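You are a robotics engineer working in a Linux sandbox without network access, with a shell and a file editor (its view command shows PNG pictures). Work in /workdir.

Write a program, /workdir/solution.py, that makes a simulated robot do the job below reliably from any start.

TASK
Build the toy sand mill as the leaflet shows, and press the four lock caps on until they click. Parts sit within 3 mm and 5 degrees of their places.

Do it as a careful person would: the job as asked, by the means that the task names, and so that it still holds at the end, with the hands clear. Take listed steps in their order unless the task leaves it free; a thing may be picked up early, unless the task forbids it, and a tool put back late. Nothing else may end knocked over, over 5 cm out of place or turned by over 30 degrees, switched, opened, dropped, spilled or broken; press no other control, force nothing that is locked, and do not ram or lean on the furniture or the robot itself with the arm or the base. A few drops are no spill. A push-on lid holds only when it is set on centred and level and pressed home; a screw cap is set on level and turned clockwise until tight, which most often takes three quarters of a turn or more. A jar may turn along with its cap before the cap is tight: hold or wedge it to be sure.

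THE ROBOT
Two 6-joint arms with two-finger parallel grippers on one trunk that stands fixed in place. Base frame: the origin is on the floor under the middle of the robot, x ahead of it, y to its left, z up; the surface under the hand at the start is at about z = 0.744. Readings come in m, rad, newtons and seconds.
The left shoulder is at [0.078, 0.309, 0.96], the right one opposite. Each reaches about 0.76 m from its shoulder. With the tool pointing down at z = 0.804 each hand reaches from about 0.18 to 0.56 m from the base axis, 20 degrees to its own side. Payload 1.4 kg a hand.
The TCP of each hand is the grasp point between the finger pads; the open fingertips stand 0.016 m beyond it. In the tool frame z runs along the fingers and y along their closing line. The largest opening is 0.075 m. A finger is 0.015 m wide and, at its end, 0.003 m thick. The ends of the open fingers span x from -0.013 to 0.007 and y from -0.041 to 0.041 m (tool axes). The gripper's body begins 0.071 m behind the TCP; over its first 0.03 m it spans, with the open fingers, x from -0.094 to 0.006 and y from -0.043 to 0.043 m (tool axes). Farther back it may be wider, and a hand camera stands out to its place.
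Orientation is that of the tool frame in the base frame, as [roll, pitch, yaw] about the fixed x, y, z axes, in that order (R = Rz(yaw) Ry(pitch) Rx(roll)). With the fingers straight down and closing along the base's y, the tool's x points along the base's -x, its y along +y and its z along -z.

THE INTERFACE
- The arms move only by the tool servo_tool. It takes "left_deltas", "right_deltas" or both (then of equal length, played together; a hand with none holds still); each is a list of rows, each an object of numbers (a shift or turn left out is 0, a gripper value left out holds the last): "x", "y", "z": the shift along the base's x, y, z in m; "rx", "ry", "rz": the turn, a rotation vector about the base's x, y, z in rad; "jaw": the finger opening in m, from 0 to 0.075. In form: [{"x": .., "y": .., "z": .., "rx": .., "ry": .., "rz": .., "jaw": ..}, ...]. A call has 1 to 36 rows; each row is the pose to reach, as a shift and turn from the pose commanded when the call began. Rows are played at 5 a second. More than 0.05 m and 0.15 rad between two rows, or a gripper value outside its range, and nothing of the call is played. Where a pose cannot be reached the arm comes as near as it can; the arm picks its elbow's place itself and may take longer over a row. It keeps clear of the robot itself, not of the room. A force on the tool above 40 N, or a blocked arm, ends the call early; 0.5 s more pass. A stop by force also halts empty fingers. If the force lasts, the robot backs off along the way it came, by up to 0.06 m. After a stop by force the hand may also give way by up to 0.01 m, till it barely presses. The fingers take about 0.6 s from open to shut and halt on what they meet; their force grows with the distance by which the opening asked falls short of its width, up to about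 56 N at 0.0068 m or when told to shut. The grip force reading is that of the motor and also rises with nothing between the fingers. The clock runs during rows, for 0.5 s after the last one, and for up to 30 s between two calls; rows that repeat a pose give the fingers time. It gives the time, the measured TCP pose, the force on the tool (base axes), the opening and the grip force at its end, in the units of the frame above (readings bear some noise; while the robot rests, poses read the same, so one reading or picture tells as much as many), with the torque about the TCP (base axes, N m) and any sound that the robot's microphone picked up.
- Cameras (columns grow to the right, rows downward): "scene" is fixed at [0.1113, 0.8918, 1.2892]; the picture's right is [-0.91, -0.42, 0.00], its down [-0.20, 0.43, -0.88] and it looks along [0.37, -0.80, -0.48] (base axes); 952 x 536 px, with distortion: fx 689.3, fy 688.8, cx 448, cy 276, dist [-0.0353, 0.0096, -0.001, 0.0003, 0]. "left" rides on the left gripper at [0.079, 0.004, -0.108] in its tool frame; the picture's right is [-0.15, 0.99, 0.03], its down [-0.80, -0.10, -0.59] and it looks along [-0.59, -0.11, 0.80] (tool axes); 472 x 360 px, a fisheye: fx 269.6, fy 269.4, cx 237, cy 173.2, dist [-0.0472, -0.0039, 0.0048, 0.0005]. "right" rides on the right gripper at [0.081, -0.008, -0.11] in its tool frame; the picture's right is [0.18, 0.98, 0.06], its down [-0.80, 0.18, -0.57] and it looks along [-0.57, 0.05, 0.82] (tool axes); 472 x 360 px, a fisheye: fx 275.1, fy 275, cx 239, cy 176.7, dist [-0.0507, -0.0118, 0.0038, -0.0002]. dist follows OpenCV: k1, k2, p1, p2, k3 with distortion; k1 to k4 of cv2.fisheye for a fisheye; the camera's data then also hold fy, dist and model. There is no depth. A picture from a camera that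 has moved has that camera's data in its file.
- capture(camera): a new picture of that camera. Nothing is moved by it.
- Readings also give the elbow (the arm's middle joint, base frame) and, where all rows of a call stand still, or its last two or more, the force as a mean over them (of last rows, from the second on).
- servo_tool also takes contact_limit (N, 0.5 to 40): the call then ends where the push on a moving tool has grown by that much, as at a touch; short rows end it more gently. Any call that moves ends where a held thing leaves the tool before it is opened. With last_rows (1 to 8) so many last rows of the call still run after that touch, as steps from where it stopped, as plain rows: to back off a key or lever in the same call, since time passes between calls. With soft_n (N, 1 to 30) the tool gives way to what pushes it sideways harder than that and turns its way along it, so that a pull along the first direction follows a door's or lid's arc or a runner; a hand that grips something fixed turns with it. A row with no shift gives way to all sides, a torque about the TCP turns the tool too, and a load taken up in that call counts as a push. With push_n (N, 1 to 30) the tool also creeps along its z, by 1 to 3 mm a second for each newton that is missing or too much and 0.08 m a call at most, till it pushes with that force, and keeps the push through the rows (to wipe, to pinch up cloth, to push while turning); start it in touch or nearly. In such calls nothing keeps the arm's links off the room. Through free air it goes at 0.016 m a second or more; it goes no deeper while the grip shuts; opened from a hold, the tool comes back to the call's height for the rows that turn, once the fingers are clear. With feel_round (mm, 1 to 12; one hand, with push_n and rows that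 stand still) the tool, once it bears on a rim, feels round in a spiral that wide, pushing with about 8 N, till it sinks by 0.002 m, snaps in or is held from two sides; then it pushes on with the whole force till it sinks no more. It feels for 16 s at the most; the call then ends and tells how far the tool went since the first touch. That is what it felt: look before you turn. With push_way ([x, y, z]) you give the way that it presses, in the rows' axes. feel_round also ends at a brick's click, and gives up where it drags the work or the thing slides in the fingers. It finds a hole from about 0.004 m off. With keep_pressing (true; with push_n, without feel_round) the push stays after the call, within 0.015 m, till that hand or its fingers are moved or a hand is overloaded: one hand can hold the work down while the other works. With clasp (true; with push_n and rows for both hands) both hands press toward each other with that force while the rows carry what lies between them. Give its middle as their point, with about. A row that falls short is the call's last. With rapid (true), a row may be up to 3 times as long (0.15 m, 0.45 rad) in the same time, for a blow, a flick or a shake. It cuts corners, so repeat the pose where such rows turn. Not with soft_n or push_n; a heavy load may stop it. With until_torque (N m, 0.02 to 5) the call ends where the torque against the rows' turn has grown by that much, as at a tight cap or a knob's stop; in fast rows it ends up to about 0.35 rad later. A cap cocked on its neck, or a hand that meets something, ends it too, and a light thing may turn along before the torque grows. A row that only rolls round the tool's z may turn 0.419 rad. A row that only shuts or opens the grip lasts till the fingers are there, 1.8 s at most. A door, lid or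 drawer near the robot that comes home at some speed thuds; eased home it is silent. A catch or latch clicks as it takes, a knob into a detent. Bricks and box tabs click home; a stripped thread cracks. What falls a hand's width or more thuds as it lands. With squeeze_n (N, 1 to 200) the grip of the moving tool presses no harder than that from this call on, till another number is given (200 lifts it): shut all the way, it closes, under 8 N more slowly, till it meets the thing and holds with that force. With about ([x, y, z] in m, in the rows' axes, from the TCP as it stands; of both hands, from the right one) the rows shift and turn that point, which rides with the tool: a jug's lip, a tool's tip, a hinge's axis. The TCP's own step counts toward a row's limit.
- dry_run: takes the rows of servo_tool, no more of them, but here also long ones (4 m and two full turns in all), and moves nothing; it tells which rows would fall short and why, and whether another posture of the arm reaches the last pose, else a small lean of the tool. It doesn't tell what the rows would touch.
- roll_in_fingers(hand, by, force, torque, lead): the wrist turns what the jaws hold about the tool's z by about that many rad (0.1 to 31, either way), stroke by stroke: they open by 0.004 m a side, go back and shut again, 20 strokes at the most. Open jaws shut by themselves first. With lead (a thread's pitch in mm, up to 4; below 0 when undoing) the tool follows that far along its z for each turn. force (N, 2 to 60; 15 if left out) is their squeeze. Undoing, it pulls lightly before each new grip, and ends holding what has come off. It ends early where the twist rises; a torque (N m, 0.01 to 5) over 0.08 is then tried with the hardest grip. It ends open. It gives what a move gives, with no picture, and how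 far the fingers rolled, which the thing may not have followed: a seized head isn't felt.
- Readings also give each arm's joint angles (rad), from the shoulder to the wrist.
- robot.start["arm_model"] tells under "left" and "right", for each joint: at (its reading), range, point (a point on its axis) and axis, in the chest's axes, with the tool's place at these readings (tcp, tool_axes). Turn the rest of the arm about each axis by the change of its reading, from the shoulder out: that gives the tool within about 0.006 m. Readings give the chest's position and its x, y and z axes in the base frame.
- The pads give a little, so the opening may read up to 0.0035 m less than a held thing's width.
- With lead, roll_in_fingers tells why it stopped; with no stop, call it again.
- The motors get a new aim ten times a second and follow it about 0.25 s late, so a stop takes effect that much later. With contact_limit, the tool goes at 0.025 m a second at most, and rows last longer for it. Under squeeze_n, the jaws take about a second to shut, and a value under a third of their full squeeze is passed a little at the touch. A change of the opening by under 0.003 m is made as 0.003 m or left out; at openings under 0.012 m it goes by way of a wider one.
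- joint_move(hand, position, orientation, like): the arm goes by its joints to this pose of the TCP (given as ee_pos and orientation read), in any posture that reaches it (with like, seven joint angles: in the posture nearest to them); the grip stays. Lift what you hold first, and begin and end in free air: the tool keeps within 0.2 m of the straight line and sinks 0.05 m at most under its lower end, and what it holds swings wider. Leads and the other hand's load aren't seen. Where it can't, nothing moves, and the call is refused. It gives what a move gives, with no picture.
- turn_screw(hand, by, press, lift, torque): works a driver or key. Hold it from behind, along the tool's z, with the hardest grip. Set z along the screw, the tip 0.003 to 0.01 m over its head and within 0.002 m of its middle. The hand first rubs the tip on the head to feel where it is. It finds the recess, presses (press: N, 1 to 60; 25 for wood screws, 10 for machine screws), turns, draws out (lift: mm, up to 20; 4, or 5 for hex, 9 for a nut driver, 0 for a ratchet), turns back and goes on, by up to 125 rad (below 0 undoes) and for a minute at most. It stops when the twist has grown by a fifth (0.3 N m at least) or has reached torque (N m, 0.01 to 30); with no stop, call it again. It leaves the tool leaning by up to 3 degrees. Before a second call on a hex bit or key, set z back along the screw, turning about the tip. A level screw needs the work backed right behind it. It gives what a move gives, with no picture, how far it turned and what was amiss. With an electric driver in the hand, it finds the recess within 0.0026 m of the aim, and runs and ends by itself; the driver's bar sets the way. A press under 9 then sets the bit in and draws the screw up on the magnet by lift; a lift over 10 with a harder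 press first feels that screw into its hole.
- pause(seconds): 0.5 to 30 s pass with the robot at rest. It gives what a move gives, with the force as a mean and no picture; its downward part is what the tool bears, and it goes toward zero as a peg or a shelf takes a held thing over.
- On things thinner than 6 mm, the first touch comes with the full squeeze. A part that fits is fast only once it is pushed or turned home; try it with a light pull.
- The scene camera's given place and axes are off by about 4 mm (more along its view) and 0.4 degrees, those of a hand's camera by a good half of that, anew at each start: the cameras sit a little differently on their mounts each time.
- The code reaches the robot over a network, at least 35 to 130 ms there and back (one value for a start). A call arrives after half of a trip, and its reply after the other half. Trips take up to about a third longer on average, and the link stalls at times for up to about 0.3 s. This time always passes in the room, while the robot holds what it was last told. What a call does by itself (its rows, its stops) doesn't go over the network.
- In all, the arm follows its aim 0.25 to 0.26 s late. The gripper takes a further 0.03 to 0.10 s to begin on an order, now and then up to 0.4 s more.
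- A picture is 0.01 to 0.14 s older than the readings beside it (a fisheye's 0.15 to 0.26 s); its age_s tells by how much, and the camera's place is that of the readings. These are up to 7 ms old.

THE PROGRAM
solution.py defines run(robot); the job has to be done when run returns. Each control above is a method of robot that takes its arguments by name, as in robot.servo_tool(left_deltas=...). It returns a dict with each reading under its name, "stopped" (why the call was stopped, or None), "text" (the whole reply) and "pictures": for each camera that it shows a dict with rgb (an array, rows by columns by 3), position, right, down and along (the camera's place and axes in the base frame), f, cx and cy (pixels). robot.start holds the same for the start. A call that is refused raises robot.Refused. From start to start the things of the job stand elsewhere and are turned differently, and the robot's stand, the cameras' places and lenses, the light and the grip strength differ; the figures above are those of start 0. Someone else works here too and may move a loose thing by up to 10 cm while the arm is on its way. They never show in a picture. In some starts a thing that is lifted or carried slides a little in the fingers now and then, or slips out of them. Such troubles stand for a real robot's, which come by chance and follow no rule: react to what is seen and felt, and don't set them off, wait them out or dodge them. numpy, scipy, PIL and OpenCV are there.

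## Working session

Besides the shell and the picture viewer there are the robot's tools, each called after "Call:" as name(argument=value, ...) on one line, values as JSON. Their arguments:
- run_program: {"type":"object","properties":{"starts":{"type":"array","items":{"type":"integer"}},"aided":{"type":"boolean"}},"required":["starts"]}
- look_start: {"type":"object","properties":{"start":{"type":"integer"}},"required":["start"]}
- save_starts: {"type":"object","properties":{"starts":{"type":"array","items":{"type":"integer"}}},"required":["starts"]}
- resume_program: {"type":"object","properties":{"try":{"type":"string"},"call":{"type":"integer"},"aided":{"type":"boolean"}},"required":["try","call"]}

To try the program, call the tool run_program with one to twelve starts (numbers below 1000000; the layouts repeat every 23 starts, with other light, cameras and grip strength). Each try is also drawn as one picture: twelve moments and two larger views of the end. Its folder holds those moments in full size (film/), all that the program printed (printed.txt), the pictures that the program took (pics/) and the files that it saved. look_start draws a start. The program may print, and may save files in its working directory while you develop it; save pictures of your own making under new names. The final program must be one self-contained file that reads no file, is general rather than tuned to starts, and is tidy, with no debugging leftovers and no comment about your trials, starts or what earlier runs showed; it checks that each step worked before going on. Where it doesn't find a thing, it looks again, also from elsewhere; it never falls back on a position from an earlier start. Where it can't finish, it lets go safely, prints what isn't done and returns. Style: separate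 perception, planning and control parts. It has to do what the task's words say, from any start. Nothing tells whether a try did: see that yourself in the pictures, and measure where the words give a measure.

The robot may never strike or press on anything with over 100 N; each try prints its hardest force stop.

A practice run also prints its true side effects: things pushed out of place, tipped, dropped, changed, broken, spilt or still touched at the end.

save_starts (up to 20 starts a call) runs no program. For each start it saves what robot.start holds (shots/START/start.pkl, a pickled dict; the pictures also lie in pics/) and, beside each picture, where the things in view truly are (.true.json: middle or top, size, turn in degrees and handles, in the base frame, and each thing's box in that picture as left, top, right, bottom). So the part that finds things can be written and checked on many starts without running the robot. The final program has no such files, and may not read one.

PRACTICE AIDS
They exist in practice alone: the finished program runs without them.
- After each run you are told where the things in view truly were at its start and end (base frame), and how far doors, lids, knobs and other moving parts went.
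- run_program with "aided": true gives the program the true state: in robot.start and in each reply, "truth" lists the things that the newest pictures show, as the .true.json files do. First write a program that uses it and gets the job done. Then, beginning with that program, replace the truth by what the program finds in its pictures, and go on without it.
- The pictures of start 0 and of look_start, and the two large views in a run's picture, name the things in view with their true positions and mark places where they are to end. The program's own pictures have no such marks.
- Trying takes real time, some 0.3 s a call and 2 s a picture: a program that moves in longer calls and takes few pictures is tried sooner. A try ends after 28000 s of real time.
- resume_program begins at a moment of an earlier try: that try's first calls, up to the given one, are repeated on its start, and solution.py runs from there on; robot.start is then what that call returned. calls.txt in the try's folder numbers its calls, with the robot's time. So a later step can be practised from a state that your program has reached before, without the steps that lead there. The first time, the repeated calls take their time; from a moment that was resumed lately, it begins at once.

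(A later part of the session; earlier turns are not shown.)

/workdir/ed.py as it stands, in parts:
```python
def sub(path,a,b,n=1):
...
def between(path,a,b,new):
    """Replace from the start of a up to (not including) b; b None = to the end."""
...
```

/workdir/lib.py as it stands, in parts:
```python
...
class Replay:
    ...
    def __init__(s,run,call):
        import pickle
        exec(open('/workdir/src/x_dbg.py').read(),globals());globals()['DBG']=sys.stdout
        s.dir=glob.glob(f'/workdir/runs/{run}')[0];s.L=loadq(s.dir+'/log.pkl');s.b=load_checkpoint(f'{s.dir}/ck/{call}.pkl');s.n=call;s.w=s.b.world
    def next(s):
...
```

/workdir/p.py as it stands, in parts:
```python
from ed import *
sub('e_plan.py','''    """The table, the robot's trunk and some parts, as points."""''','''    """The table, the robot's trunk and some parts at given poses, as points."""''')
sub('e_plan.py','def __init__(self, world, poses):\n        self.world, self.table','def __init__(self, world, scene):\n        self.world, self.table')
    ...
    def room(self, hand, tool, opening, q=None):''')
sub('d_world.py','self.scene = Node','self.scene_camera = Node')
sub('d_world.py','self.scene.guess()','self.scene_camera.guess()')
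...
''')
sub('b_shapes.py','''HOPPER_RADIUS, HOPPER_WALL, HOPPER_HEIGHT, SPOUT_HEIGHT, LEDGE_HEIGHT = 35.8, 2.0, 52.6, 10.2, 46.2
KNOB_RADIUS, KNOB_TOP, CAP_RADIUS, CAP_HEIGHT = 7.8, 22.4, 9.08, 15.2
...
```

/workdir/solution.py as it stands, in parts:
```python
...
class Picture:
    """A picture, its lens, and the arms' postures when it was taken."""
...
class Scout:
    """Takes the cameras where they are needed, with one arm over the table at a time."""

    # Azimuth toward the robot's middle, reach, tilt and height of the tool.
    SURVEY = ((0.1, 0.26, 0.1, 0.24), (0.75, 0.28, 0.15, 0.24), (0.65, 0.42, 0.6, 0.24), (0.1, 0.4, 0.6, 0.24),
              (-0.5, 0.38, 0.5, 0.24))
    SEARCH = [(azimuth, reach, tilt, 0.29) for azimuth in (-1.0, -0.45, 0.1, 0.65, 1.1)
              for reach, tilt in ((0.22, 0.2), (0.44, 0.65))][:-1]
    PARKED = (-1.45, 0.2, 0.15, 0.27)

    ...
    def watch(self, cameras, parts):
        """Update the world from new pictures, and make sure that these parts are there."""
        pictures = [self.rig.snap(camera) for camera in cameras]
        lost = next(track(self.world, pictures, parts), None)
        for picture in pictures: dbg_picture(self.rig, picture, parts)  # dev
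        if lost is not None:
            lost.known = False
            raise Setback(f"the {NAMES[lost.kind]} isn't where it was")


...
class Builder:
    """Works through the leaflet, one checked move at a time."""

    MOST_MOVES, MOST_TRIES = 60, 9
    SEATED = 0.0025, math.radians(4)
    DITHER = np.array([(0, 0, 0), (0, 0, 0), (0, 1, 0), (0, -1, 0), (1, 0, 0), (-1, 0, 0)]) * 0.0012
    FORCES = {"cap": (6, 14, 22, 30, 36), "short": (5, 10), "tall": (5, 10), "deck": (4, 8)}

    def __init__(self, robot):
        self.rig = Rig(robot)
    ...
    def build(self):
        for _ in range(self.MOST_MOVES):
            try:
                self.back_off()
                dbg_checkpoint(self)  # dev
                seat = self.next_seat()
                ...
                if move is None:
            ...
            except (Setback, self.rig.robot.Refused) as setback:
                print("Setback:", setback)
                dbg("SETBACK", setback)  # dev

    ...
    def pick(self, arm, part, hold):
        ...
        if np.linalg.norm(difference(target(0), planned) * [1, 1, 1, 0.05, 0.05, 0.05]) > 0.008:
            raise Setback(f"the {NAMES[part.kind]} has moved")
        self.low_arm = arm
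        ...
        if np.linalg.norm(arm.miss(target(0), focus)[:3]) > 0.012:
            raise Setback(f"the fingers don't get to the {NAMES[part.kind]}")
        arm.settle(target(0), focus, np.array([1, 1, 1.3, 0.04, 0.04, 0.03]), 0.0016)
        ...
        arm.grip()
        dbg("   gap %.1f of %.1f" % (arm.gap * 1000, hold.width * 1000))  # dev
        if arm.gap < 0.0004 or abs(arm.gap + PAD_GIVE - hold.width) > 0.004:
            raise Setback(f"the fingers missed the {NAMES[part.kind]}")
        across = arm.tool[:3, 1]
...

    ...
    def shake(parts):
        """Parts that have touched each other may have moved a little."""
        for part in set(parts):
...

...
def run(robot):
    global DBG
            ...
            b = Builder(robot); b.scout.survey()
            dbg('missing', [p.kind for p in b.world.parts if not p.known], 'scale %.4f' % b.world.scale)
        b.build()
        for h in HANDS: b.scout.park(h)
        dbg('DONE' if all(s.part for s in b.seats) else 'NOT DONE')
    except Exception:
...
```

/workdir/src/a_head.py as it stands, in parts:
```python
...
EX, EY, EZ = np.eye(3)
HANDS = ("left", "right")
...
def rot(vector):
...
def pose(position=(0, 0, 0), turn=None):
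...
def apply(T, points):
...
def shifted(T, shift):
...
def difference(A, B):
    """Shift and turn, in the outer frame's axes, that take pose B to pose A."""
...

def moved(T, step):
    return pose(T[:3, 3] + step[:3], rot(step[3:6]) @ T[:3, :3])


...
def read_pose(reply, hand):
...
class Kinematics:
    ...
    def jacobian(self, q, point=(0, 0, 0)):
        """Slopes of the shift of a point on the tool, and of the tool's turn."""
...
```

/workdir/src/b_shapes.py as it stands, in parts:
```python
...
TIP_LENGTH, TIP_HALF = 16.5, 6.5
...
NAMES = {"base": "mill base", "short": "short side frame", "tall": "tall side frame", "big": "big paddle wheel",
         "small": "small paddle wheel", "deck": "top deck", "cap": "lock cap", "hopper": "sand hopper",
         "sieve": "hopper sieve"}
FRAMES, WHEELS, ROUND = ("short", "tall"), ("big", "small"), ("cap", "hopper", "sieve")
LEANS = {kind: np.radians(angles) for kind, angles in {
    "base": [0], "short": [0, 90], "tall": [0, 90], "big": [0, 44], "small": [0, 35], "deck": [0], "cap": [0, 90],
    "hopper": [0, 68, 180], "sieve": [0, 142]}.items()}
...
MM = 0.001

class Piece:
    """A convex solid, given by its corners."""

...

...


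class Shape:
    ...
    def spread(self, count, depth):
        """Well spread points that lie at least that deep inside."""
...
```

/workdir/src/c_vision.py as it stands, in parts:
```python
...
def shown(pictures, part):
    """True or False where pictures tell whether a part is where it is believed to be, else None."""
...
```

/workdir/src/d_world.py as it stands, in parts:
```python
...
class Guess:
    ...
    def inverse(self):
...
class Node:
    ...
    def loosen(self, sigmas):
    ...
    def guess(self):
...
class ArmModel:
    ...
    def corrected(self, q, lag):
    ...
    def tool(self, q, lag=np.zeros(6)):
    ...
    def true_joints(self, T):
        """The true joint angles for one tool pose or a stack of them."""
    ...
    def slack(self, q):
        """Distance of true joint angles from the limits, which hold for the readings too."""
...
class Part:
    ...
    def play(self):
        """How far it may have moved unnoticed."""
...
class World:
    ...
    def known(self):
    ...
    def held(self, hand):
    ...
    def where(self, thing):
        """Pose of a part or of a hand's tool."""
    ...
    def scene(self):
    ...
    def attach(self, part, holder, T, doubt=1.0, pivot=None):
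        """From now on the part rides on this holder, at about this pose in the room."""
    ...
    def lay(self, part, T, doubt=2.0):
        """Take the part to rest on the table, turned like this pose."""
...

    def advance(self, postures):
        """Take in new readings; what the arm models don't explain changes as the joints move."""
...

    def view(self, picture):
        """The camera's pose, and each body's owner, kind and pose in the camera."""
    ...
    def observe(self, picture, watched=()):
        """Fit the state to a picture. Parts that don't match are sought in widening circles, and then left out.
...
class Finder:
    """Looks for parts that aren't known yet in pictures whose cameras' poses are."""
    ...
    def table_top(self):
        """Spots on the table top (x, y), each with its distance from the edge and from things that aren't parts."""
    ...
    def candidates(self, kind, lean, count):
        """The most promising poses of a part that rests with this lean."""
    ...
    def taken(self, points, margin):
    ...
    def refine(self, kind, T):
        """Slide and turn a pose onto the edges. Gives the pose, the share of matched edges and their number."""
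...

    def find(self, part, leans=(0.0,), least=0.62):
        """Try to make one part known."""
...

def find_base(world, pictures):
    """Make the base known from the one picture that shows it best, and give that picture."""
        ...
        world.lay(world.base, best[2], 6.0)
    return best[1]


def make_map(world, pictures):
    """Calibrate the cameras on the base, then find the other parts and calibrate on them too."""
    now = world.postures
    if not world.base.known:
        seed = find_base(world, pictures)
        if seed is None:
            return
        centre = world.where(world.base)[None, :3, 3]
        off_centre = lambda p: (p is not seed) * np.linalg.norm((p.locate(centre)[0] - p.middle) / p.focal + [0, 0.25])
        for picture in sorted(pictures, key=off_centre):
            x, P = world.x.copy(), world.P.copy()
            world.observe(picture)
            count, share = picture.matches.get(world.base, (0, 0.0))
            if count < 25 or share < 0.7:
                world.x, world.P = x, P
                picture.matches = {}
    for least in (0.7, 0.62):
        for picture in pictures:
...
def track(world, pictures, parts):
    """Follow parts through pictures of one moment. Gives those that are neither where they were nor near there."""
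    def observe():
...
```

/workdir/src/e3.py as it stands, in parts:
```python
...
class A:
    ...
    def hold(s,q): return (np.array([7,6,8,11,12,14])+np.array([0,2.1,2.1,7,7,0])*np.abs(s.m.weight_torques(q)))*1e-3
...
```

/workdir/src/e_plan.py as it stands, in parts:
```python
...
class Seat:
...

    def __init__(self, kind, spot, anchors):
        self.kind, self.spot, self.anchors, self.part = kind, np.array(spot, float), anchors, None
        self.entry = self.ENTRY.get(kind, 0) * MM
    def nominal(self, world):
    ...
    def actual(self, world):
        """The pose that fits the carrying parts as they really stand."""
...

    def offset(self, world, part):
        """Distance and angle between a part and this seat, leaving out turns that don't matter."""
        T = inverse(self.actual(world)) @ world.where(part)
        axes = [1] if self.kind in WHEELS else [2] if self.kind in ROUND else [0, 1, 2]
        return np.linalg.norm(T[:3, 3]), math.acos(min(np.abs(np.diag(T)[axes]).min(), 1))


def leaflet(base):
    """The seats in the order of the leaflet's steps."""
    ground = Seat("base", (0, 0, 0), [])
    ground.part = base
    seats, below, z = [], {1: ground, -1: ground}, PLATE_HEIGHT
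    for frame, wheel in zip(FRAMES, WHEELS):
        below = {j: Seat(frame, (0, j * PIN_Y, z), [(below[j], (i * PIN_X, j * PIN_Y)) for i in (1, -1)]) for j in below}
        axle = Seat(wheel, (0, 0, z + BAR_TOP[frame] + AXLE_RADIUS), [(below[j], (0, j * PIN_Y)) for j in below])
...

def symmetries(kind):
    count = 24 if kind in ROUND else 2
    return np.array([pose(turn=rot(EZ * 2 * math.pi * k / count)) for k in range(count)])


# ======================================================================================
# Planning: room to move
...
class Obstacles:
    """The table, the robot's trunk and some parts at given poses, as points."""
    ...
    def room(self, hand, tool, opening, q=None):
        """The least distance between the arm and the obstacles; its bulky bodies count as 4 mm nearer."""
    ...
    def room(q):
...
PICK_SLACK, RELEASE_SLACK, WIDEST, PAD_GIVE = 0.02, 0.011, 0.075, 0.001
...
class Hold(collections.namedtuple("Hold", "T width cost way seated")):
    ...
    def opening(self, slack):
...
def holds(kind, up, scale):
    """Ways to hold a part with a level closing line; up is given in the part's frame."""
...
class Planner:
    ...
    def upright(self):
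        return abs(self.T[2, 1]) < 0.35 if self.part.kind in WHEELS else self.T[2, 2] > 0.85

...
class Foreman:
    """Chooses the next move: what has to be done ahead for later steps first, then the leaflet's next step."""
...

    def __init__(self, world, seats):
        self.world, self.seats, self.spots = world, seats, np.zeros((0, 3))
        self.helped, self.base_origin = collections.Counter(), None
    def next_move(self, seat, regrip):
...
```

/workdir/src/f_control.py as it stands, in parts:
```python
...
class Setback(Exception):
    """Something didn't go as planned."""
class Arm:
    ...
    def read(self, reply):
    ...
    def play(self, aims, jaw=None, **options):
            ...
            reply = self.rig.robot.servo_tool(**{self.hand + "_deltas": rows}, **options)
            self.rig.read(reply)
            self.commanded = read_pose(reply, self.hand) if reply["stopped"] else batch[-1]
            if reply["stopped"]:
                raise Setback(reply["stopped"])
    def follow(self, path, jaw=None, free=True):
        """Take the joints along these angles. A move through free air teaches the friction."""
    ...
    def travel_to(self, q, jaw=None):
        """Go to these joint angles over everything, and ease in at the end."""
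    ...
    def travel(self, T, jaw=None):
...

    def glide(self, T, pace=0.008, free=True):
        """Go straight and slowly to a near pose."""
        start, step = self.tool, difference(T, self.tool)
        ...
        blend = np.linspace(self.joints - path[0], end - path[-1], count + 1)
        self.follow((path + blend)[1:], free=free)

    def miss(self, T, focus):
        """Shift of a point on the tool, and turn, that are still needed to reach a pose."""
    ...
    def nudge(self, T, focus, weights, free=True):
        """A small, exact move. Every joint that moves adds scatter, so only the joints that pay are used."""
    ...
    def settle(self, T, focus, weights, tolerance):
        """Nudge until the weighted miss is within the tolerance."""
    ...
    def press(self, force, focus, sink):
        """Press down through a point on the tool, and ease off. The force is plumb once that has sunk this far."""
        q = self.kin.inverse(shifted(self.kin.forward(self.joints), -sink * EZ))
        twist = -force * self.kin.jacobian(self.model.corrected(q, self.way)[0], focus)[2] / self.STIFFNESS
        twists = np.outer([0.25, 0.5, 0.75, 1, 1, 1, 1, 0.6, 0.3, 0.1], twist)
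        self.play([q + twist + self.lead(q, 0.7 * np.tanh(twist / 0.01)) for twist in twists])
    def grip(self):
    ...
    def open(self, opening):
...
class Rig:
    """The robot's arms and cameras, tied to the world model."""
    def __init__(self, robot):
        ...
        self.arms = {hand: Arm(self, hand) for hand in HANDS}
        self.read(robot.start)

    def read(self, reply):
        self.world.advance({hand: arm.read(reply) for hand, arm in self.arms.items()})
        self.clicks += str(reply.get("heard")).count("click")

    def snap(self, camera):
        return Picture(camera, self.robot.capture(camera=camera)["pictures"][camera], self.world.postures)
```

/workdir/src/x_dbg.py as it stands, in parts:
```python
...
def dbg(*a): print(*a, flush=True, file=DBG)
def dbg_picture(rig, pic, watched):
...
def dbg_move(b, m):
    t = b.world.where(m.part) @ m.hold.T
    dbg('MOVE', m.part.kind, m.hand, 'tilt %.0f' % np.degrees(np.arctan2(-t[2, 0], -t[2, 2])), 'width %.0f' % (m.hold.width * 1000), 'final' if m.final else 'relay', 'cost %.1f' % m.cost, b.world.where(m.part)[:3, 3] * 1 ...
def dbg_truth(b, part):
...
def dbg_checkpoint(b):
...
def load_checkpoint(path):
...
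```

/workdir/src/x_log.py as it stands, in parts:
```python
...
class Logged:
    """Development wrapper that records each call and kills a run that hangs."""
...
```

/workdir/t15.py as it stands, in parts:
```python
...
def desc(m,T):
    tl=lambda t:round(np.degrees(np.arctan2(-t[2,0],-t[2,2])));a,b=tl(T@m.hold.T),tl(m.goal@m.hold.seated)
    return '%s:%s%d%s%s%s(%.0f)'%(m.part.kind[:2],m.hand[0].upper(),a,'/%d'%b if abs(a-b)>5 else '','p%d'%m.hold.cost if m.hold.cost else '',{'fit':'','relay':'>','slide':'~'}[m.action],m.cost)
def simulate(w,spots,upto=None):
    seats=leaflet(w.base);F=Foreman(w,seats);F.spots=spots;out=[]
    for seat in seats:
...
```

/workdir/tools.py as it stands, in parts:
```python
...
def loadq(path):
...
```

```bash
cd /workdir && python3 --version && cat > src/g_task.py <<'EOF'


# ======================================================================================
# The job: looking around
# ======================================================================================

class Scout:
    """Takes the cameras where they are needed, with one arm over the table at a time."""

    # Azimuth toward the robot's middle, reach, tilt and height of the tool.
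    SURVEY = ((0.1, 0.26, 0.1, 0.24), (0.75, 0.28, 0.15, 0.24), (0.65, 0.42, 0.6, 0.24), (0.1, 0.4, 0.6, 0.24),
              (-0.5, 0.38, 0.5, 0.24))
    SEARCH = [(azimuth, reach, tilt, 0.29) for azimuth in (-1.0, -0.45, 0.1, 0.65, 1.1)
              for reach, tilt in ((0.22, 0.2), (0.44, 0.65))][:-1]
    PARKED = (-1.45, 0.2, 0.15, 0.27)

    def __init__(self, rig):
        self.rig, self.world = rig, rig.world
        self.parked, self.absences = set(), collections.Counter()

    def lookout(self, hand, azimuth, reach, tilt, height):
        yaw = rot(EZ * azimuth * (-1 if hand == "left" else 1))
        position = self.rig.arms[hand].kin.origin * [1, 1, 0] + yaw @ [reach, 0, self.world.table_height + height]
        return pose(position, yaw @ rot(EY * (math.pi - tilt)))

    def go(self, hand, lookout):
        arm = self.rig.arms[hand]
        arm.travel_to(arm.kin.inverse(self.lookout(hand, *lookout)), WIDEST)

    def park(self, hand):
        if hand not in self.parked:
            self.go(hand, self.PARKED)
            self.parked.add(hand)

    def take_arm(self, hand):
        self.park(HANDS[hand == "left"])
        self.parked.discard(hand)
        return self.rig.arms[hand]

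    def snap_from(self, hand, lookout):
        self.take_arm(hand)
        self.go(hand, lookout)
        return self.rig.snap(hand)

    def near_views(self, spot, distance):
        """A hand's picture of a spot and one of the scene; then the same from another side."""
        for hand, T in viewpoints(self.world, spot, distance, self.parked):
            self.take_arm(hand).travel(T, WIDEST)
            yield [self.rig.snap(hand), self.rig.snap("scene")]

    def survey(self):
        """Map the parts and calibrate the arms. Gives the spots of the table top."""
        world, rig = self.world, self.rig
        pictures = list(rig.first_pictures)
        for lookouts in (self.SURVEY, self.SEARCH):
            pictures += [self.snap_from(hand, lookout) for hand in HANDS for lookout in lookouts]
            self.park(HANDS[-1])
            pictures.insert(0, rig.snap("scene"))
            make_map(world, pictures)
            for picture in pictures: dbg_picture(rig, picture, [])  # dev
            dbg("missing", [p.kind for p in world.parts if not p.known], "scale %.4f" % world.scale)  # dev
            if world.base.known:
                return Finder(world, pictures).table_top()
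        raise Setback("the mill base isn't to be seen")

    def watch(self, cameras, parts):
        """Update the world from new pictures, and make sure that these parts are there."""
        pictures = [self.rig.snap(camera) for camera in cameras]
        lost = next(track(self.world, pictures, parts), None)
        for picture in pictures: dbg_picture(self.rig, picture, parts)  # dev
        for part, (count, share) in pictures[0].matches.items():
            if part.holder is None and not part.built and count >= 20:
                self.absences[part] = (self.absences[part] + 1) * (share < 0.15)
                part.known = self.absences[part] < 2
                if not part.known: dbg("   ABSENT", part.kind)  # dev
        if lost is not None:
            lost.known = False
            raise Setback(f"the {NAMES[lost.kind]} isn't where it was")

    def review(self, parts):
        """Look from two sides at where these parts were last. Gives those that aren't there."""
        world, verdicts = self.world, {part: [None if part.known else False] for part in parts}
        for part in parts:
            part.known = True
        spots = np.array([world.where(part)[:3, 3] for part in parts])
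        for pictures in self.near_views(spots.mean(0) + 0.02 * EZ, 0.15):
            list(track(world, pictures, [part for part in parts if part is world.base or not part.built]))
            for picture in pictures: dbg_picture(self.rig, picture, parts)  # dev
            for part in parts:
                verdicts[part].append(shown(pictures, part))
        return [part for part in parts if False in verdicts[part] and True not in verdicts[part]]

    def examine(self, part, spot, pictures):
        """Look for a part near a spot on the table, on whichever side it lies. Adds to the pictures."""
        near = [picture for pair in self.near_views(np.r_[spot[:2], self.world.table_height], 0.13) for picture in pair]
        for picture in near:
            self.world.observe(picture)
        pictures += near
        T = Finder(self.world, near[:3] or pictures).find(part, LEANS[part.kind], 0.62)
        if T is not None:
            self.world.lay(part, T)
            for picture in near:
                self.world.observe(picture, [part])
        for picture in near: dbg_picture(self.rig, picture, [part])  # dev
        dbg("   examined", part.kind, spot * 1000, part.known, self.world.where(part)[:3, 3] * 1000, round(self.world.where(part)[2, 2], 2))  # dev

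    def search(self, part):
        """Look for a lost part from ever more places, beginning where it last was."""
        world, pictures = self.world, [self.rig.snap("scene")]
        world.observe(pictures[0])
        examined = [world.where(part)[:3, 3]]

        def detour(hand, lookout):
            aim = apply(self.lookout(hand, *lookout), [-0.05, 0, 0.3])
            return np.linalg.norm((aim - examined[0])[:2]) + 0.15 * (hand in self.parked)

        self.examine(part, examined[0], pictures)
        lookouts, self.absences[part] = list(itertools.product(HANDS, self.SEARCH)), 0
        while lookouts:
            T = world.where(part) if part.known else Finder(world, pictures).find(part, LEANS[part.kind], 0.55)
            if T is not None and np.linalg.norm((examined - T[:3, 3])[:, :2], axis=1).min() > 0.08 and len(examined) < 5:
                part.known = False
                examined.append(T[:3, 3])
                self.examine(part, T[:3, 3], pictures)
            if part.known:
                return
            lookouts.sort(key=lambda choice: -detour(*choice))
            pictures.append(self.snap_from(*lookouts.pop()))
            world.observe(pictures[-1])
            dbg_picture(self.rig, pictures[-1], [])  # dev


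# ======================================================================================
# The job: handling one part
# ======================================================================================

class Handler:
    """Picks up, slides, sets down and fits parts, and checks each of these."""

    EMPTY_GAP, DRAG_FORCE = 0.0004, 3.0
    DITHER = np.array([(0, 0, 0), (0, 0, 0), (0, 1, 0), (0, -1, 0), (1, 0, 0), (-1, 0, 0)]) * 0.0012
    FORCES = {"cap": (6, 14, 22, 30, 36), "short": (5, 10), "tall": (5, 10), "deck": (4, 8)}
    PADS = 0.01 * EZ

    def __init__(self, rig, scout):
        self.rig, self.world, self.scout = rig, rig.world, scout
        self.low_arm, self.picked_at = None, None

    def reach_for(self, arm, part, hold):
        """Bring the fingers to a hold, guided by the hand's camera."""
        target = lambda lift: self.world.where(part) @ shifted(hold.T, lift * hold.way)
        planned = target(0)
        arm.travel(target(0.045), hold.opening(PICK_SLACK))
        self.scout.watch([arm.hand], [part])
        if apart(target(0), planned) > 0.008:
            raise Setback(f"the {NAMES[part.kind]} has moved")
        self.low_arm = arm
        arm.glide(target(0.002))
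        self.scout.watch([arm.hand], [part])
        dbg("   seen", arm.miss(target(0), self.PADS) * 1000)  # dev
        if np.linalg.norm(arm.miss(target(0), self.PADS)[:3]) > 0.012:
            raise Setback(f"the fingers don't get to the {NAMES[part.kind]}")
        arm.settle(target(0), self.PADS, np.array([1, 1, 1.3, 0.04, 0.04, 0.03]), 0.0016)

    def grasp(self, arm, part, hold):
        self.picked_at = arm.tool
        arm.grip()
        dbg("   gap %.1f of %.1f" % (arm.gap * 1000, hold.width * 1000))  # dev
        if arm.gap < self.EMPTY_GAP or abs(arm.gap + PAD_GIVE - hold.width) > 0.004:
            part.known = False
            raise Setback(f"the fingers missed the {NAMES[part.kind]}")

    def pick(self, arm, part, hold):
        self.reach_for(arm, part, hold)
        aimed = self.world.where(part) @ hold.T
        self.grasp(arm, part, hold)
        across = arm.tool[:3, 1]
        centred = shifted(aimed, across * (across @ (arm.tool - aimed)[:3, 3]))
        self.world.attach(part, arm.hand, centred @ inverse(hold.seated), pivot=self.PADS)
        self.rise(0.03)
        before = part.node.guess().T  # dev
        self.scout.watch([arm.hand, "scene"], [part])
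        dbg("   in hand", difference(part.node.guess().T, before) * 1000, "gap %.1f" % (arm.gap * 1000))  # dev
        if apart(inverse(part.node.guess().T), hold.seated) > 0.009:
            raise Setback(f"the {NAMES[part.kind]} has shifted in the fingers")

    def slide(self, arm, part, hold, goal):
        """Move a part over the table, gripped or under the fingertips."""
        world = self.world
        self.reach_for(arm, part, hold)
        if hold.width:
            self.grasp(arm, part, hold)
        in_hand = inverse(arm.tool) @ world.where(part)
        arm.glide(goal @ inverse(in_hand), 0.004, free=False, force=0 if hold.width else self.DRAG_FORCE)
        world.lay(part, pose((arm.tool @ in_hand)[:3, 3], goal[:3, :3]), 4.0)
        if hold.width:
            arm.open(hold.opening(RELEASE_SLACK))
        self.rise()
        self.scout.watch([arm.hand, "scene"], [part])
        dbg("   slid", difference(world.where(part), goal) * 1000)  # dev

    def lower_and_open(self, arm, T):
        if np.linalg.norm((T - arm.tool)[:3, 3]) > 0.01:
            arm.travel(shifted(T, 0.025 * EZ))
            self.low_arm = arm
            arm.glide(T, 0.005, free=False)
        self.low_arm = arm
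        arm.open(arm.gap + PAD_GIVE + RELEASE_SLACK)

    def set_down(self, arm, part, goal):
        """A part that is let go leaning tips by itself, and has to be found anew."""
        world = self.world
        self.lower_and_open(arm, shifted(goal @ inverse(part.node.guess().T), -0.001 * EZ))
        world.lay(part, pose(world.where(part)[:3, 3], goal[:3, :3]))
        part.known = lean_of(part.kind, goal) < 0.05
        self.rise()
        if part.known:
            self.scout.watch([arm.hand], [part])

    def fit(self, arm, part, seat, turn):
        """Put the held part into its seat and let go. Tells whether it went in."""
        world = self.world
        watched = [part, world.base] + [below.part for below, _ in seat.anchors]
        watch = lambda: self.scout.watch([arm.hand, "scene"], watched)
        target = lambda offset: seat.actual(world) @ pose(offset) @ turn @ inverse(part.node.guess().T)
        arm.travel(target((seat.entry + 0.025) * EZ))
        planned = target(0 * EZ)
        for dither in self.DITHER:
            watch()
            if apart(target(0 * EZ), planned) > 0.008:
                raise Setback(f"the {NAMES[part.kind]} or its seat has shifted")
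            self.low_arm = arm
            if self.insert(arm, part, seat, lambda lift: target(dither + lift * EZ), watch):
                break
            arm.glide(shifted(arm.tool, 0.018 * EZ), free=False)
            self.shake(watched)
        else:
            return False
        T = world.where(part)
        if part.kind == "cap":
            seat.fill(part)
            T = seat.actual(world)
        world.attach(part, world.base, T, 2.0)
        self.shake(watched)
        arm.open(arm.gap + PAD_GIVE + RELEASE_SLACK)
        self.rise()
        watch()
        dbg("   RESULT", difference(world.where(part), seat.nominal(world) @ turn) * 1000, np.array(seat.offset(world, part)) * [1000, 1000, 57.3]); dbg_truth(self, part)  # dev
        return True

    def insert(self, arm, part, seat, target, watch):
        """Line the part up just over its seat, lower it and press. Tells whether it went home: a cap must click."""
        focus = part.node.guess().T[:3, 3]
        weights = np.array([1, 1, 0.3, 0.03, 0.03, 0.005 if part.kind in ROUND else 0.04])
        hover, clicks = seat.entry + 0.003, self.rig.clicks
        arm.glide(target(hover + 0.001))
        for _ in range(4):
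            arm.settle(target(hover), focus, weights, 0.0009)
            watch()
            dbg("   seen", arm.miss(target(hover), focus) * 1000)  # dev
            if np.linalg.norm(arm.miss(target(hover), focus) * weights) < 0.0012:
                break
        arm.nudge(target(0), focus, weights, free=False)
        dbg("   in", arm.miss(target(0), focus) * 1000, arm.force)  # dev
        height = lambda: -arm.miss(target(0), focus)[2]
        clicked = lambda: part.kind == "cap" and self.rig.clicks > clicks
        for force in self.FORCES.get(part.kind, (3,)):
            astray = np.linalg.norm(arm.miss(target(0), focus)[:2]) > 0.004
            if clicked() or astray or (force > 6 and height() > seat.entry - 0.003):
                return clicked()
            arm.press(force, focus, np.clip(height(), 0, 0.004))
            dbg("   push", force, arm.miss(target(0), focus) * 1000, arm.force)  # dev
            if part.kind != "cap" and height() < 0.002:
                break
        return clicked() if part.kind == "cap" else height() < min(0.0035, seat.entry / 2.5)

    @staticmethod
    def shake(parts):
        """Parts that have touched each other may have moved a little."""
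        for part in set(parts):
            part.node.loosen(part.play() * (0.25 if part.holder is None else 0.5))

    def rise(self, height=0.04):
        """Lift the hand that is down at the work, if there is one."""
        arm, self.low_arm = self.low_arm, None
        if arm is not None:
            arm.glide(shifted(arm.tool, height * EZ), free=False)

    def put_back(self):
        """Let go of what a hand holds, at the place that it was taken from."""
        for hand, arm in self.rig.arms.items():
            if arm.gripping:
                self.lower_and_open(arm, self.picked_at if arm.gap > self.EMPTY_GAP else arm.tool)
            for part in self.world.parts:
                if part.holder == hand:
                    self.world.drop(part)
        self.rise()

    def recover(self):
        """After a setback: get clear of the work, and keep only a grip that is known to be good."""
        for hand, arm in self.rig.arms.items():
            if arm.gripping and arm.gap > self.EMPTY_GAP and (self.world.held(hand) or apart(arm.tool, self.picked_at) > 0.01):
                self.rise()
                if self.world.held(hand):
                    return
        self.put_back()


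# ======================================================================================
# The job: building the mill
# ======================================================================================

class Builder:
    """Works through the leaflet, one checked move at a time."""

    MOST_ROUNDS, MOST_SETBACKS = 110, 10

    def __init__(self, robot):
        self.rig = Rig(robot)
        self.world, self.scout = self.rig.world, Scout(self.rig)
        self.handler, self.seats = Handler(self.rig, self.scout), leaflet(self.world.base)
        self.foreman, self.regrip, self.inspected = None, False, False
        self.setbacks, self.vain_searches = collections.Counter(), collections.Counter()

    def open_seat(self):
        return next((seat for seat in self.seats if seat.part is None), None)

    def mill(self):
        return [part for part in self.world.parts if self.world.base in (part, part.holder)]

    def attempt(self, action, *arguments):
        try:
            action(*arguments)
            return True
        except (Setback, self.rig.robot.Refused) as setback:
            print("Setback:", setback)
            dbg("SETBACK", setback)  # dev
            return False

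    def build(self):
        for _ in range(self.MOST_ROUNDS):
            seat = self.open_seat()
            if (seat is None and self.inspected) or self.setbacks[seat] >= self.MOST_SETBACKS:
                return
            self.setbacks[seat] += not self.attempt(self.work_toward, seat)

    def work_toward(self, seat):
        """Do the one thing that is due to get this seat filled, or with none left, to be sure of the mill."""
        self.handler.recover()
        dbg_checkpoint(self)  # dev
        if self.foreman is None:
            self.foreman = Foreman(self.world, self.seats, self.scout.survey())
        elif seat is None or not all(part.known for part in self.mill()):
            self.inspect()
        elif self.missing(seat):
            self.search(self.missing(seat)[0])
        else:
            move, self.regrip, self.inspected = self.foreman.next_move(seat, self.regrip), False, False
            if move is None:
                self.handler.put_back()
                self.doubt(seat.kind)
                raise Setback(f"no way is seen to fit a {NAMES[seat.kind]}")
            dbg_move(self, move)  # dev
            self.carry_out(move, seat)

    def missing(self, seat):
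        """Lost parts that are worth a search now: once when they get lost, and again when their turn comes."""
        busy = any(self.world.held(hand) for hand in HANDS)
        return [part for part in self.world.parts
                if not (part.known or busy) and self.vain_searches[part] < 1 + (part.kind == seat.kind)]

    def search(self, part):
        self.scout.search(part)
        self.vain_searches[part] = 0 if part.known else self.vain_searches[part] + 1

    def doubt(self, kind):
        """Have the loose parts of this kind looked at again."""
        for part in self.world.known():
            part.known = part.built or part.kind != kind

    def carry_out(self, move, seat):
        handler, part, turn = self.handler, move.part, inverse(seat.actual(self.world)) @ move.goal
        arm = self.scout.take_arm(move.hand)
        if move.action == "slide":
            handler.slide(arm, part, move.hold, move.goal)
            return
        if part.holder != move.hand:
            handler.pick(arm, part, move.hold)
        if move.action == "relay":
            handler.set_down(arm, part, move.goal)
        elif not handler.fit(arm, part, seat, turn):
            self.regrip = True
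            raise Setback(f"the {NAMES[part.kind]} doesn't go in")
        elif seat.holds(self.world, part):
            seat.fill(part)
        elif not part.built:
            part.known = False
            raise Setback(f"the {NAMES[part.kind]} doesn't seem to sit right")

    def inspect(self):
        """Look the mill over. A part is taken to be gone only if nothing holds it down."""
        world = self.world
        self.handler.put_back()
        gone = self.scout.review(self.mill())
        dbg("   INSPECT gone", [p.kind for p in gone], [(s.kind, np.array(s.offset(world, s.part)) * [1000, 1000, 57.3]) for s in self.seats if s.part])  # dev
        if world.base in gone:
            world.base.known = False
            self.scout.search(world.base)
            raise Setback("the mill base has moved")
        for seat in reversed(self.seats):
            covered = any(other.part and other.spot[2] > seat.spot[2] for other in self.seats)
            if seat.part in gone and seat.kind != "cap" and not covered:
                seat.part.built, seat.part = False, None
        for part in self.mill():
            part.known, seat = part.built or part not in gone, self.open_seat()
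            if not part.known:
                world.lay(part, pose(world.where(part)[:3, 3]))
                part.known = False
            elif not part.built and seat.kind == part.kind != "cap" and seat.holds(world, part):
                seat.fill(part)
        self.inspected = True

    def finish(self):
        """Let go, take the hands clear, and tell how things stand."""
        def clear_away():
            self.handler.recover()
            self.handler.put_back()
            for hand in HANDS:
                self.scout.park(hand)

        any(self.attempt(clear_away) for _ in range(3))
        undone = [NAMES[seat.kind] for seat in self.seats if seat.part is None]
        doubtful = [NAMES[seat.kind] for seat in self.seats if seat.part and not seat.holds(self.world, seat.part)]
        print("Not fitted: " + ", ".join(undone) if undone else "The sand mill is built, and all four caps clicked.")
        if doubtful:
            print("May not sit exactly in place: " + ", ".join(doubtful))
        dbg("NOT DONE" if undone else "DONE", undone, doubtful)  # dev
EOF
cat > src/h_run.py <<'EOF'


def run(robot):
    builder = Builder(robot)
    builder.build()
    builder.finish()
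EOF
cat > src/x_run.py <<'EOF'
def run(robot):
    global DBG
    DBG = open('dbg.txt', 'w')
    robot = Logged(robot)
    try:
        if robot.start['time'] > 0:
            path = open('/workdir/resume.txt').read().strip()
            b = load_checkpoint(path); b.rig.robot = robot; robot.n += int(os.path.basename(path)[:-4]); b.rig.read(robot.start)
        else:
            b = Builder(robot)
        b.build(); b.finish()
    except Exception:
        import traceback; dbg(traceback.format_exc()); print('crash')
    dbg('END wall %.0f cpu %.0f' % (time.time() - robot.t0, time.process_time()))
EOF
grep -n "heard" -r runs/009_start2/dbg.txt | head; python3 - <<'EOF'
import sys; sys.path.insert(0,'/workdir')
from tools import *
import collections
c=collections.Counter()
for r in ['009_start2','009_start4']:
    for n,kw,o in loadq(f'/workdir/runs/{r}/log.pkl'):
        if o.get('heard') or o.get('stopped'): c[(str(o.get('heard')),o.get('stopped'))]+=1
for k,v in c.items(): print(k,v)
EOF
```

```text
Python 3.13.15
348:      !! 358 ['heard: snap']
365:      !! 374 ['heard: thud', 'stopped in row 10 (left hand): the held thing left the tool; the commanded pose is now the measured one']
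426:      !! 442 ['heard: thud']
('snap', None) 2
('thud', 'stopped in row 10 (left hand): the held thing left the tool; the commanded pose is now the measured one') 1
('None', 'stopped in row 13 (left hand): the held thing left the tool; the commanded pose is now the measured one') 1
('thud', None) 1
```

```bash
cd /workdir && cat > /tmp/e.py <<'EOF'
import sys; sys.path.insert(0,'/workdir')
from ed import *
sub('a_head.py','''def moved(T, step):''','''def apart(A, B):
    """The distance between two poses; a turn counts as the way it takes at a part's size."""
    return np.linalg.norm(difference(A, B) * [1, 1, 1, 0.05, 0.05, 0.05])


def moved(T, step):''')
sub('b_shapes.py','''class Piece:''','''def lean_of(kind, T):
    """How far a part at this pose leans from the way it stands in the mill."""
    return math.asin(min(abs(T[2, 1]), 1)) if kind in WHEELS else math.acos(np.clip(T[2, 2], -1, 1))


class Piece:''')
sub('d_world.py','''    def advance(self, postures):''','''    def lose(self, part):
        """The part is somewhere on the table, likely near the spot under its last place."""
        self.lay(part, pose(self.where(part)[:3, 3]))
        part.known = False

    def advance(self, postures):''')
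between('d_world.py','    def find(self, part, leans','def find_base','''    def best_pose(self, part, lean):
        """The share of matched edges and the pose that fits best for a part that rests with this lean."""
        def best_of(candidates, best, enough):
            for T in candidates:
                if best[0] > enough:
                    break
                T, share, matched = self.refine(part.kind, T)
                inside = self.taken(apply(T, part.shape.spread(28, 0.002) * self.world.scale), -0.001).mean()
                if matched >= 18 and inside < 0.05 and share > best[0]:
                    best = share, T
            return best

        last = [T for T in [self.world.where(part)] if abs(lean_of(part.kind, T) - lean) < 0.1]
        share, T = best_of(self.candidates(part.kind, lean, 5) + last, (0.4, None), 0.9)
        if T is not None and (part.kind not in ROUND or abs(T[2, 2]) < 0.99):
            centre = apply(T, part.shape.centre * self.world.scale)
            yaws = np.radians(np.arange(22.5, 180 if T[2, 2] > 0.99 else 360, 22.5))
            turned = (pose(centre, rot(EZ * yaw)) @ shifted(T, -centre) for yaw in yaws)
            share, T = best_of(turned, (share, T), 1.0 if part.kind == "deck" else 0.9)
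        return share, T

    def find(self, part, leans, least):
        """A part's pose, turned as near to its last one as its symmetry allows, or None."""
        share, T = max((self.best_pose(part, lean) for lean in leans), key=lambda found: found[0])
        if share <= least:
            return None
        return min(T @ symmetries(part.kind), key=lambda twin: apart(twin, self.world.where(part)))


''')
sub('d_world.py','''            if not part.known:
                finder.find(part, least=least)
''','''            T = None if part.known else finder.find(part, [0.0], least)
            if T is not None:
                world.lay(part, T)
''')
sub('e_plan.py','''def symmetries(kind):
    count = 24 if kind in ROUND else 2
    return np.array([pose(turn=rot(EZ * 2 * math.pi * k / count)) for k in range(count)])


''','')
sub('b_shapes.py','''class Piece:''','''def symmetries(kind):
    count = 24 if kind in ROUND else 2
    return np.array([pose(turn=rot(EZ * 2 * math.pi * k / count)) for k in range(count)])


class Piece:''')
between('e_plan.py','    def offset(self, world, part):','def leaflet','''    def offset(self, world, part):
        """How far a part is from this seat: sideways, in height and in angle, leaving out turns that don't matter."""
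        T = inverse(self.actual(world)) @ world.where(part)
        axes = [1] if self.kind in WHEELS else [2] if self.kind in ROUND else [0, 1, 2]
        return np.array([np.linalg.norm(T[:2, 3]), abs(T[2, 3]), math.acos(min(np.abs(np.diag(T)[axes]).min(), 1))])

    def holds(self, world, part):
        return bool(np.all(self.offset(world, part) < self.TOLERANCE))

    def fill(self, part):
        self.part, part.built = part, True


''')
sub('e_plan.py','''
    def __init__(self, kind, spot, anchors):''','''    TOLERANCE = (0.003, 0.003, math.radians(4))

    def __init__(self, kind, spot, anchors):''')
sub('e_plan.py','''        return abs(self.T[2, 1]) < 0.35 if self.part.kind in WHEELS else self.T[2, 2] > 0.85''','''        return lean_of(self.part.kind, self.T) < 0.4''')
sub('e_plan.py','''    def __init__(self, world, seats):
        self.world, self.seats, self.spots = world, seats, np.zeros((0, 3))''','''    def __init__(self, world, seats, spots):
        self.world, self.seats, self.spots = world, seats, spots''')
sub('e_plan.py','''    return best[1]


# ====''','''    return best[1]


def viewpoints(world, spot, distance, parked):
    """Up to two hands with tool poses from which their cameras see a spot from near by and from different sides."""
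    obstacles, views = Obstacles(world, world.scene()), []
    for hand, swing, tilt, extra in itertools.product(HANDS, (-0.9, -0.45, 0, 0.45, 0.9), (-0.3, 0, 0.25, 0.5, 0.75),
                                                      (0, 0.05, 0.12, 0.22)):
        arm = world.arms[hand]
        x, y, _ = spot - arm.kin.origin
        turn = rot(EZ * (math.atan2(y, x) + swing)) @ rot(EY * (math.pi - tilt))
        T = pose(spot - turn @ [-0.03, 0, distance + extra], turn)
        if (T[0, 3] > 0.2 and T[2, 3] > obstacles.table + 0.12 and arm.slack(arm.true_joints(T)) > 0.15
                and obstacles.room(hand, T, WIDEST) > 0.024):
            views.append((6 * extra + abs(tilt - 0.3) + 0.5 * (hand in parked), hand, T, turn @ [-0.4, 0, 0.9]))
    pairs = itertools.combinations(views, 2)
    return [view[1:3] for view in min(pairs, key=lambda p: p[0][0] + p[1][0] + p[0][3] @ p[1][3], default=views)]


# ====''')
sub('f_control.py','''            self.rig.read(reply)
            self.commanded = read_pose(reply, self.hand) if reply["stopped"] else batch[-1]
            if reply["stopped"]:''','''            clicked = self.rig.read(reply)
            self.commanded = read_pose(reply, self.hand) if reply["stopped"] else batch[-1]
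            if reply["stopped"] and not clicked:''')
sub('f_control.py','''    def glide(self, T, pace=0.008, free=True):
        """Go straight and slowly to a near pose."""''','''    def bearing(self, q, force, focus):
        """How far the commands have to lead the joints for a point on the tool to press down with this force."""
        return -force * self.kin.jacobian(self.model.corrected(q, self.way)[0], focus)[2] / self.STIFFNESS

    def glide(self, T, pace=0.008, free=True, force=0.0):
        """Go straight and slowly to a near pose; with a force, the fingertips press down on the way."""''')
sub('f_control.py','''        self.follow((path + blend)[1:], free=free)''','''        self.follow([q + self.bearing(q, force, TIP_LENGTH * MM * EZ) for q in (path + blend)[1:]], free=free)''')
sub('f_control.py','''        twist = -force * self.kin.jacobian(self.model.corrected(q, self.way)[0], focus)[2] / self.STIFFNESS
        twists = np.outer([0.25, 0.5, 0.75, 1, 1, 1, 1, 0.6, 0.3, 0.1], twist)''','''        twists = np.outer([0.25, 0.5, 0.75, 1, 1, 1, 1, 0.6, 0.3, 0.1], self.bearing(q, force, focus))''')
between('f_control.py','''        self.read(robot.start)

    def read(self, reply):
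        self.world''','    def snap(self','''        self.read(robot.start)
        self.first_pictures = [Picture(hand, robot.start["pictures"][hand], self.world.postures) for hand in HANDS]

    def read(self, reply):
        """Take in a reply. Tells whether something clicked home."""
        self.world.advance({hand: arm.read(reply) for hand, arm in self.arms.items()})
        clicked = any(sound in str(reply.get("heard")) for sound in ("click", "snap"))
        self.clicks += clicked
        return clicked

''')
sub('g_task.py','''                if part.holder == hand:
                    self.world.drop(part)
        self.rise()
''','''                if part.holder == hand:
                    self.world.lose(part)
        self.rise()
''')
between('g_task.py','    def recover(self):','''

# ======================================================================================
# The job: building''','''    def recover(self, seat):
        """After a setback: get clear of the work, and keep only a grip that is known to be good."""
        world = self.world
        for part in [part for part in world.parts if part.holder in HANDS]:
            arm = self.rig.arms[part.holder]
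            if arm.gripping and arm.gap > self.EMPTY_GAP:
                self.rise()
                if part.known:
                    return
            elif part.kind == seat.kind and np.linalg.norm((seat.actual(world) - world.where(part))[:2, 3]) < 0.02:
                world.attach(part, world.base, seat.actual(world), 3.0)
                part.known = False
        self.put_back()
''')
sub('g_task.py','''        self.handler.recover()
        dbg_c''','''        self.handler.recover(seat)
        dbg_c''')
sub('g_task.py','''            self.handler.recover()
''','''            self.handler.recover(self.open_seat())
''')
sub('g_task.py','''        world, verdicts = self.world, {part: [None if part.known else False] for part in parts}
        for part in parts:
            part.known = True''','''        world, verdicts = self.world, {part: [None if part.known else False] for part in parts}
        watched = [part for part in parts if part is world.base or not part.known]
        for part in watched:
            part.known = True''')
sub('g_task.py','[part for part in parts if part is world.base or not part.built]','watched')
between('g_task.py','        for seat in reversed(self.seats):','    def finish','''        due = self.open_seat()
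        for seat in reversed(self.seats):
            held_down = seat.kind == "cap" or any(other.part and other.spot[2] > seat.spot[2] for other in self.seats)
            if seat.part and not held_down and (seat.part in gone or not seat.holds(world, seat.part)):
                seat.part.built, seat.part = False, None
        for part in [part for part in self.mill() if not part.built]:
            if part in gone:
                world.lose(part)
            elif due is self.open_seat() and due.kind == part.kind != "cap" and due.holds(world, part):
                due.fill(part)
        self.inspected = self.open_seat() is None

''')
sub('g_task.py','''            move, self.regrip, self.inspected = self.foreman.next_move(seat, self.regrip), False, False''','''            move, self.regrip = self.foreman.next_move(seat, self.regrip), False''')
sub('g_task.py','''            if (seat is None and self.inspected) or''','''            if self.inspected or''')
sub('x_dbg.py',"'final' if m.final else 'relay'","m.action")
EOF
python3 /tmp/e.py && ./mk.sh src/x_dbg.py src/x_run.py && python3 -m pyflakes solution.py 2>&1 | head; sed -i 's/F=Foreman(w,seats);F.spots=spots/F=Foreman(w,seats,spots)/' t15.py; timeout 550 python3 t15.py 0 1 2 3 4 6 7 9 10 12 13 14 15 & cd /workdir; timeout 550 python3 t15.py 0 18 19 20 21 22; wait
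```

```text
python3.13: No module named pyflakes
1 12s sh:L30(1) sh:L20p2(3) bi:R45>(5) bi:R20(1) ta:L20(2) ta:L20(0) sm:L50p8>(7) sm:R20(1) de:R20(0) ca:R20(1) ca:R20(2) ca:R30(2) ca:R20(2) ho:R50(3) si:R30(1)
18 13s sh:L20(0) sh:L30p2(3) bi:L20(1) ta:L20(1) ta:L45p2>(4) ta:L20(0) sm:R38>(5) sm:L20(2) de:R38(1) ca:L38(3) ca:R30(2) ca:R30(2) ca:L38(4) ho:L30(0) si:R45(2)
2 12s sh:L20p2(3) sh:L30p2(3) bi:L20(1) ta:L30p2(3) ta:L20(1) sm:L30(3) de:L50(3) ca:L38(3) ca:L30(2) ca:L30(2) ca:R45>(5) ca:L30(2) ho:L30(0) si:L30(1)
19 13s sh:L20(0) sh:L30p2(3) bi:L10(1) ta:L20(1) ta:L20(1) sm:L55p8>(8) sm:L20(2) de:L20(0) ca:R38(3) ca:R30(2) ca:R38(3) ca:L45(3) ho:R38(2) si:R45(2)
3 8s sh:L20(0) sh:L20p2(3) bi:R30(2) ta:L20(0) ta:L20(0) sm:R30(4) de:R30(1) ca:L30(1) ca:R20(1) ca:L30(2) ca:L38(2) ho:L20(0) si:L20(0)
4 10s sh:L20(0) sh:L10(1) bi:L10(1) ta:L20(0) ta:L20(0) sm:L20(1) de:L38(1) ca:L20(1) ca:L20(1) ca:L30(1) ca:L50(4) ho:L30(0) si:L30(1)
20 21s sh:L10(0) sh:L20p2(3) bi:R20(1) ta:L20(0) ta:L38p2(4) sm:L20(1) de:R20(0) ca:R30(1) ca:R20(2) ca:R38(2) ca:R38(3) ho:R20(0) si:R20(0)
6 12s sh:L20(0) sh:L10(0) bi:L10(1) ta:L20(0) ta:L20(0) sm:L20(2) de:L30(1) ca:L30(1) ca:L20(1) ca:R30(1) ca:L30(2) ho:L20(0) si:R30(1)
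21 10s sh:L20(0) sh:L30(1) bi:L10(1) ta:L20(1) ta:L20(1) sm:R20(2) de:L30(1) ca:R20(1) ca:R20(1) ca:R30(2) ca:L38(3) ho:R30(0) si:L20(0)
7 10s sh:L20(1) sh:L10(1) bi:L10(1) ta:L20(0) ta:L20(0) sm:L10(1) de:L20(0) ca:L20(1) ca:L20(1) ca:L10(2) ca:L38(2) ho:L20(0) si:L20(0)
22 16s sh:L20(0) sh:L10(0) bi:R20(1) ta:L20(0) ta:L20p2(3) sm:L20(1) de:R20(0) ca:L10(1) ca:L20(1) ca:R30(2) ca:R38(2) ho:L20(0) si:R30(1)
9 12s sh:L20(0) sh:L30p2(3) bi:L20(1) ta:L20(0) ta:L20(1) sm:L20(2) de:R30(1) ca:L30(1) ca:L30(2) ca:R30(2) ca:R30(2) ho:L30(0) si:R45(2)
10 11s sh:L20(0) sh:L30p2(3) bi:L20(1) ta:L20(0) ta:L20(1) sm:R30(4) de:R30(1) ca:L30(1) ca:R30(2) ca:L20(1) ca:R30(3) ho:R30(1) si:L30(1)
12 9s sh:L20(0) sh:L20p2(4) bi:R20(1) ta:L20(0) ta:L20(0) sm:L20(2) de:R20(0) ca:R20(1) ca:R30(2) ca:L30(1) ca:L30(2) ho:L20(0) si:R30(1)
13 10s sh:L20(0) sh:L20(1) bi:L20(1) ta:L20(0) ta:L20(2) sm:L10(1) de:L20(0) ca:L20(1) ca:L10(1) ca:L30(1) ca:L0>(4) ca:L20(1) ho:L20(0) si:L20(0)
14 10s sh:L20(1) sh:L30p2(3) bi:L20(1) ta:L30p2(3) ta:L30p2(3) sm:L20(1) de:L45(2) ca:L30(2) ca:L20(1) ca:L20(1) ca:L20(2) ho:R38>(3) ho:L30(0) si:R20>(3) si:L30(0)
15 15s sh:L45(3) sh:L30p2(3) bi:L20(1) ta:L20(0) ta:L45p2>(4) ta:L20(0) sm:R20>(4) sm:L20(1) de:R30(0) ca:L20(1) ca:L20(1) ca:R38(3) ca:L45(3) ho:R45(2) si:R38(1)
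```

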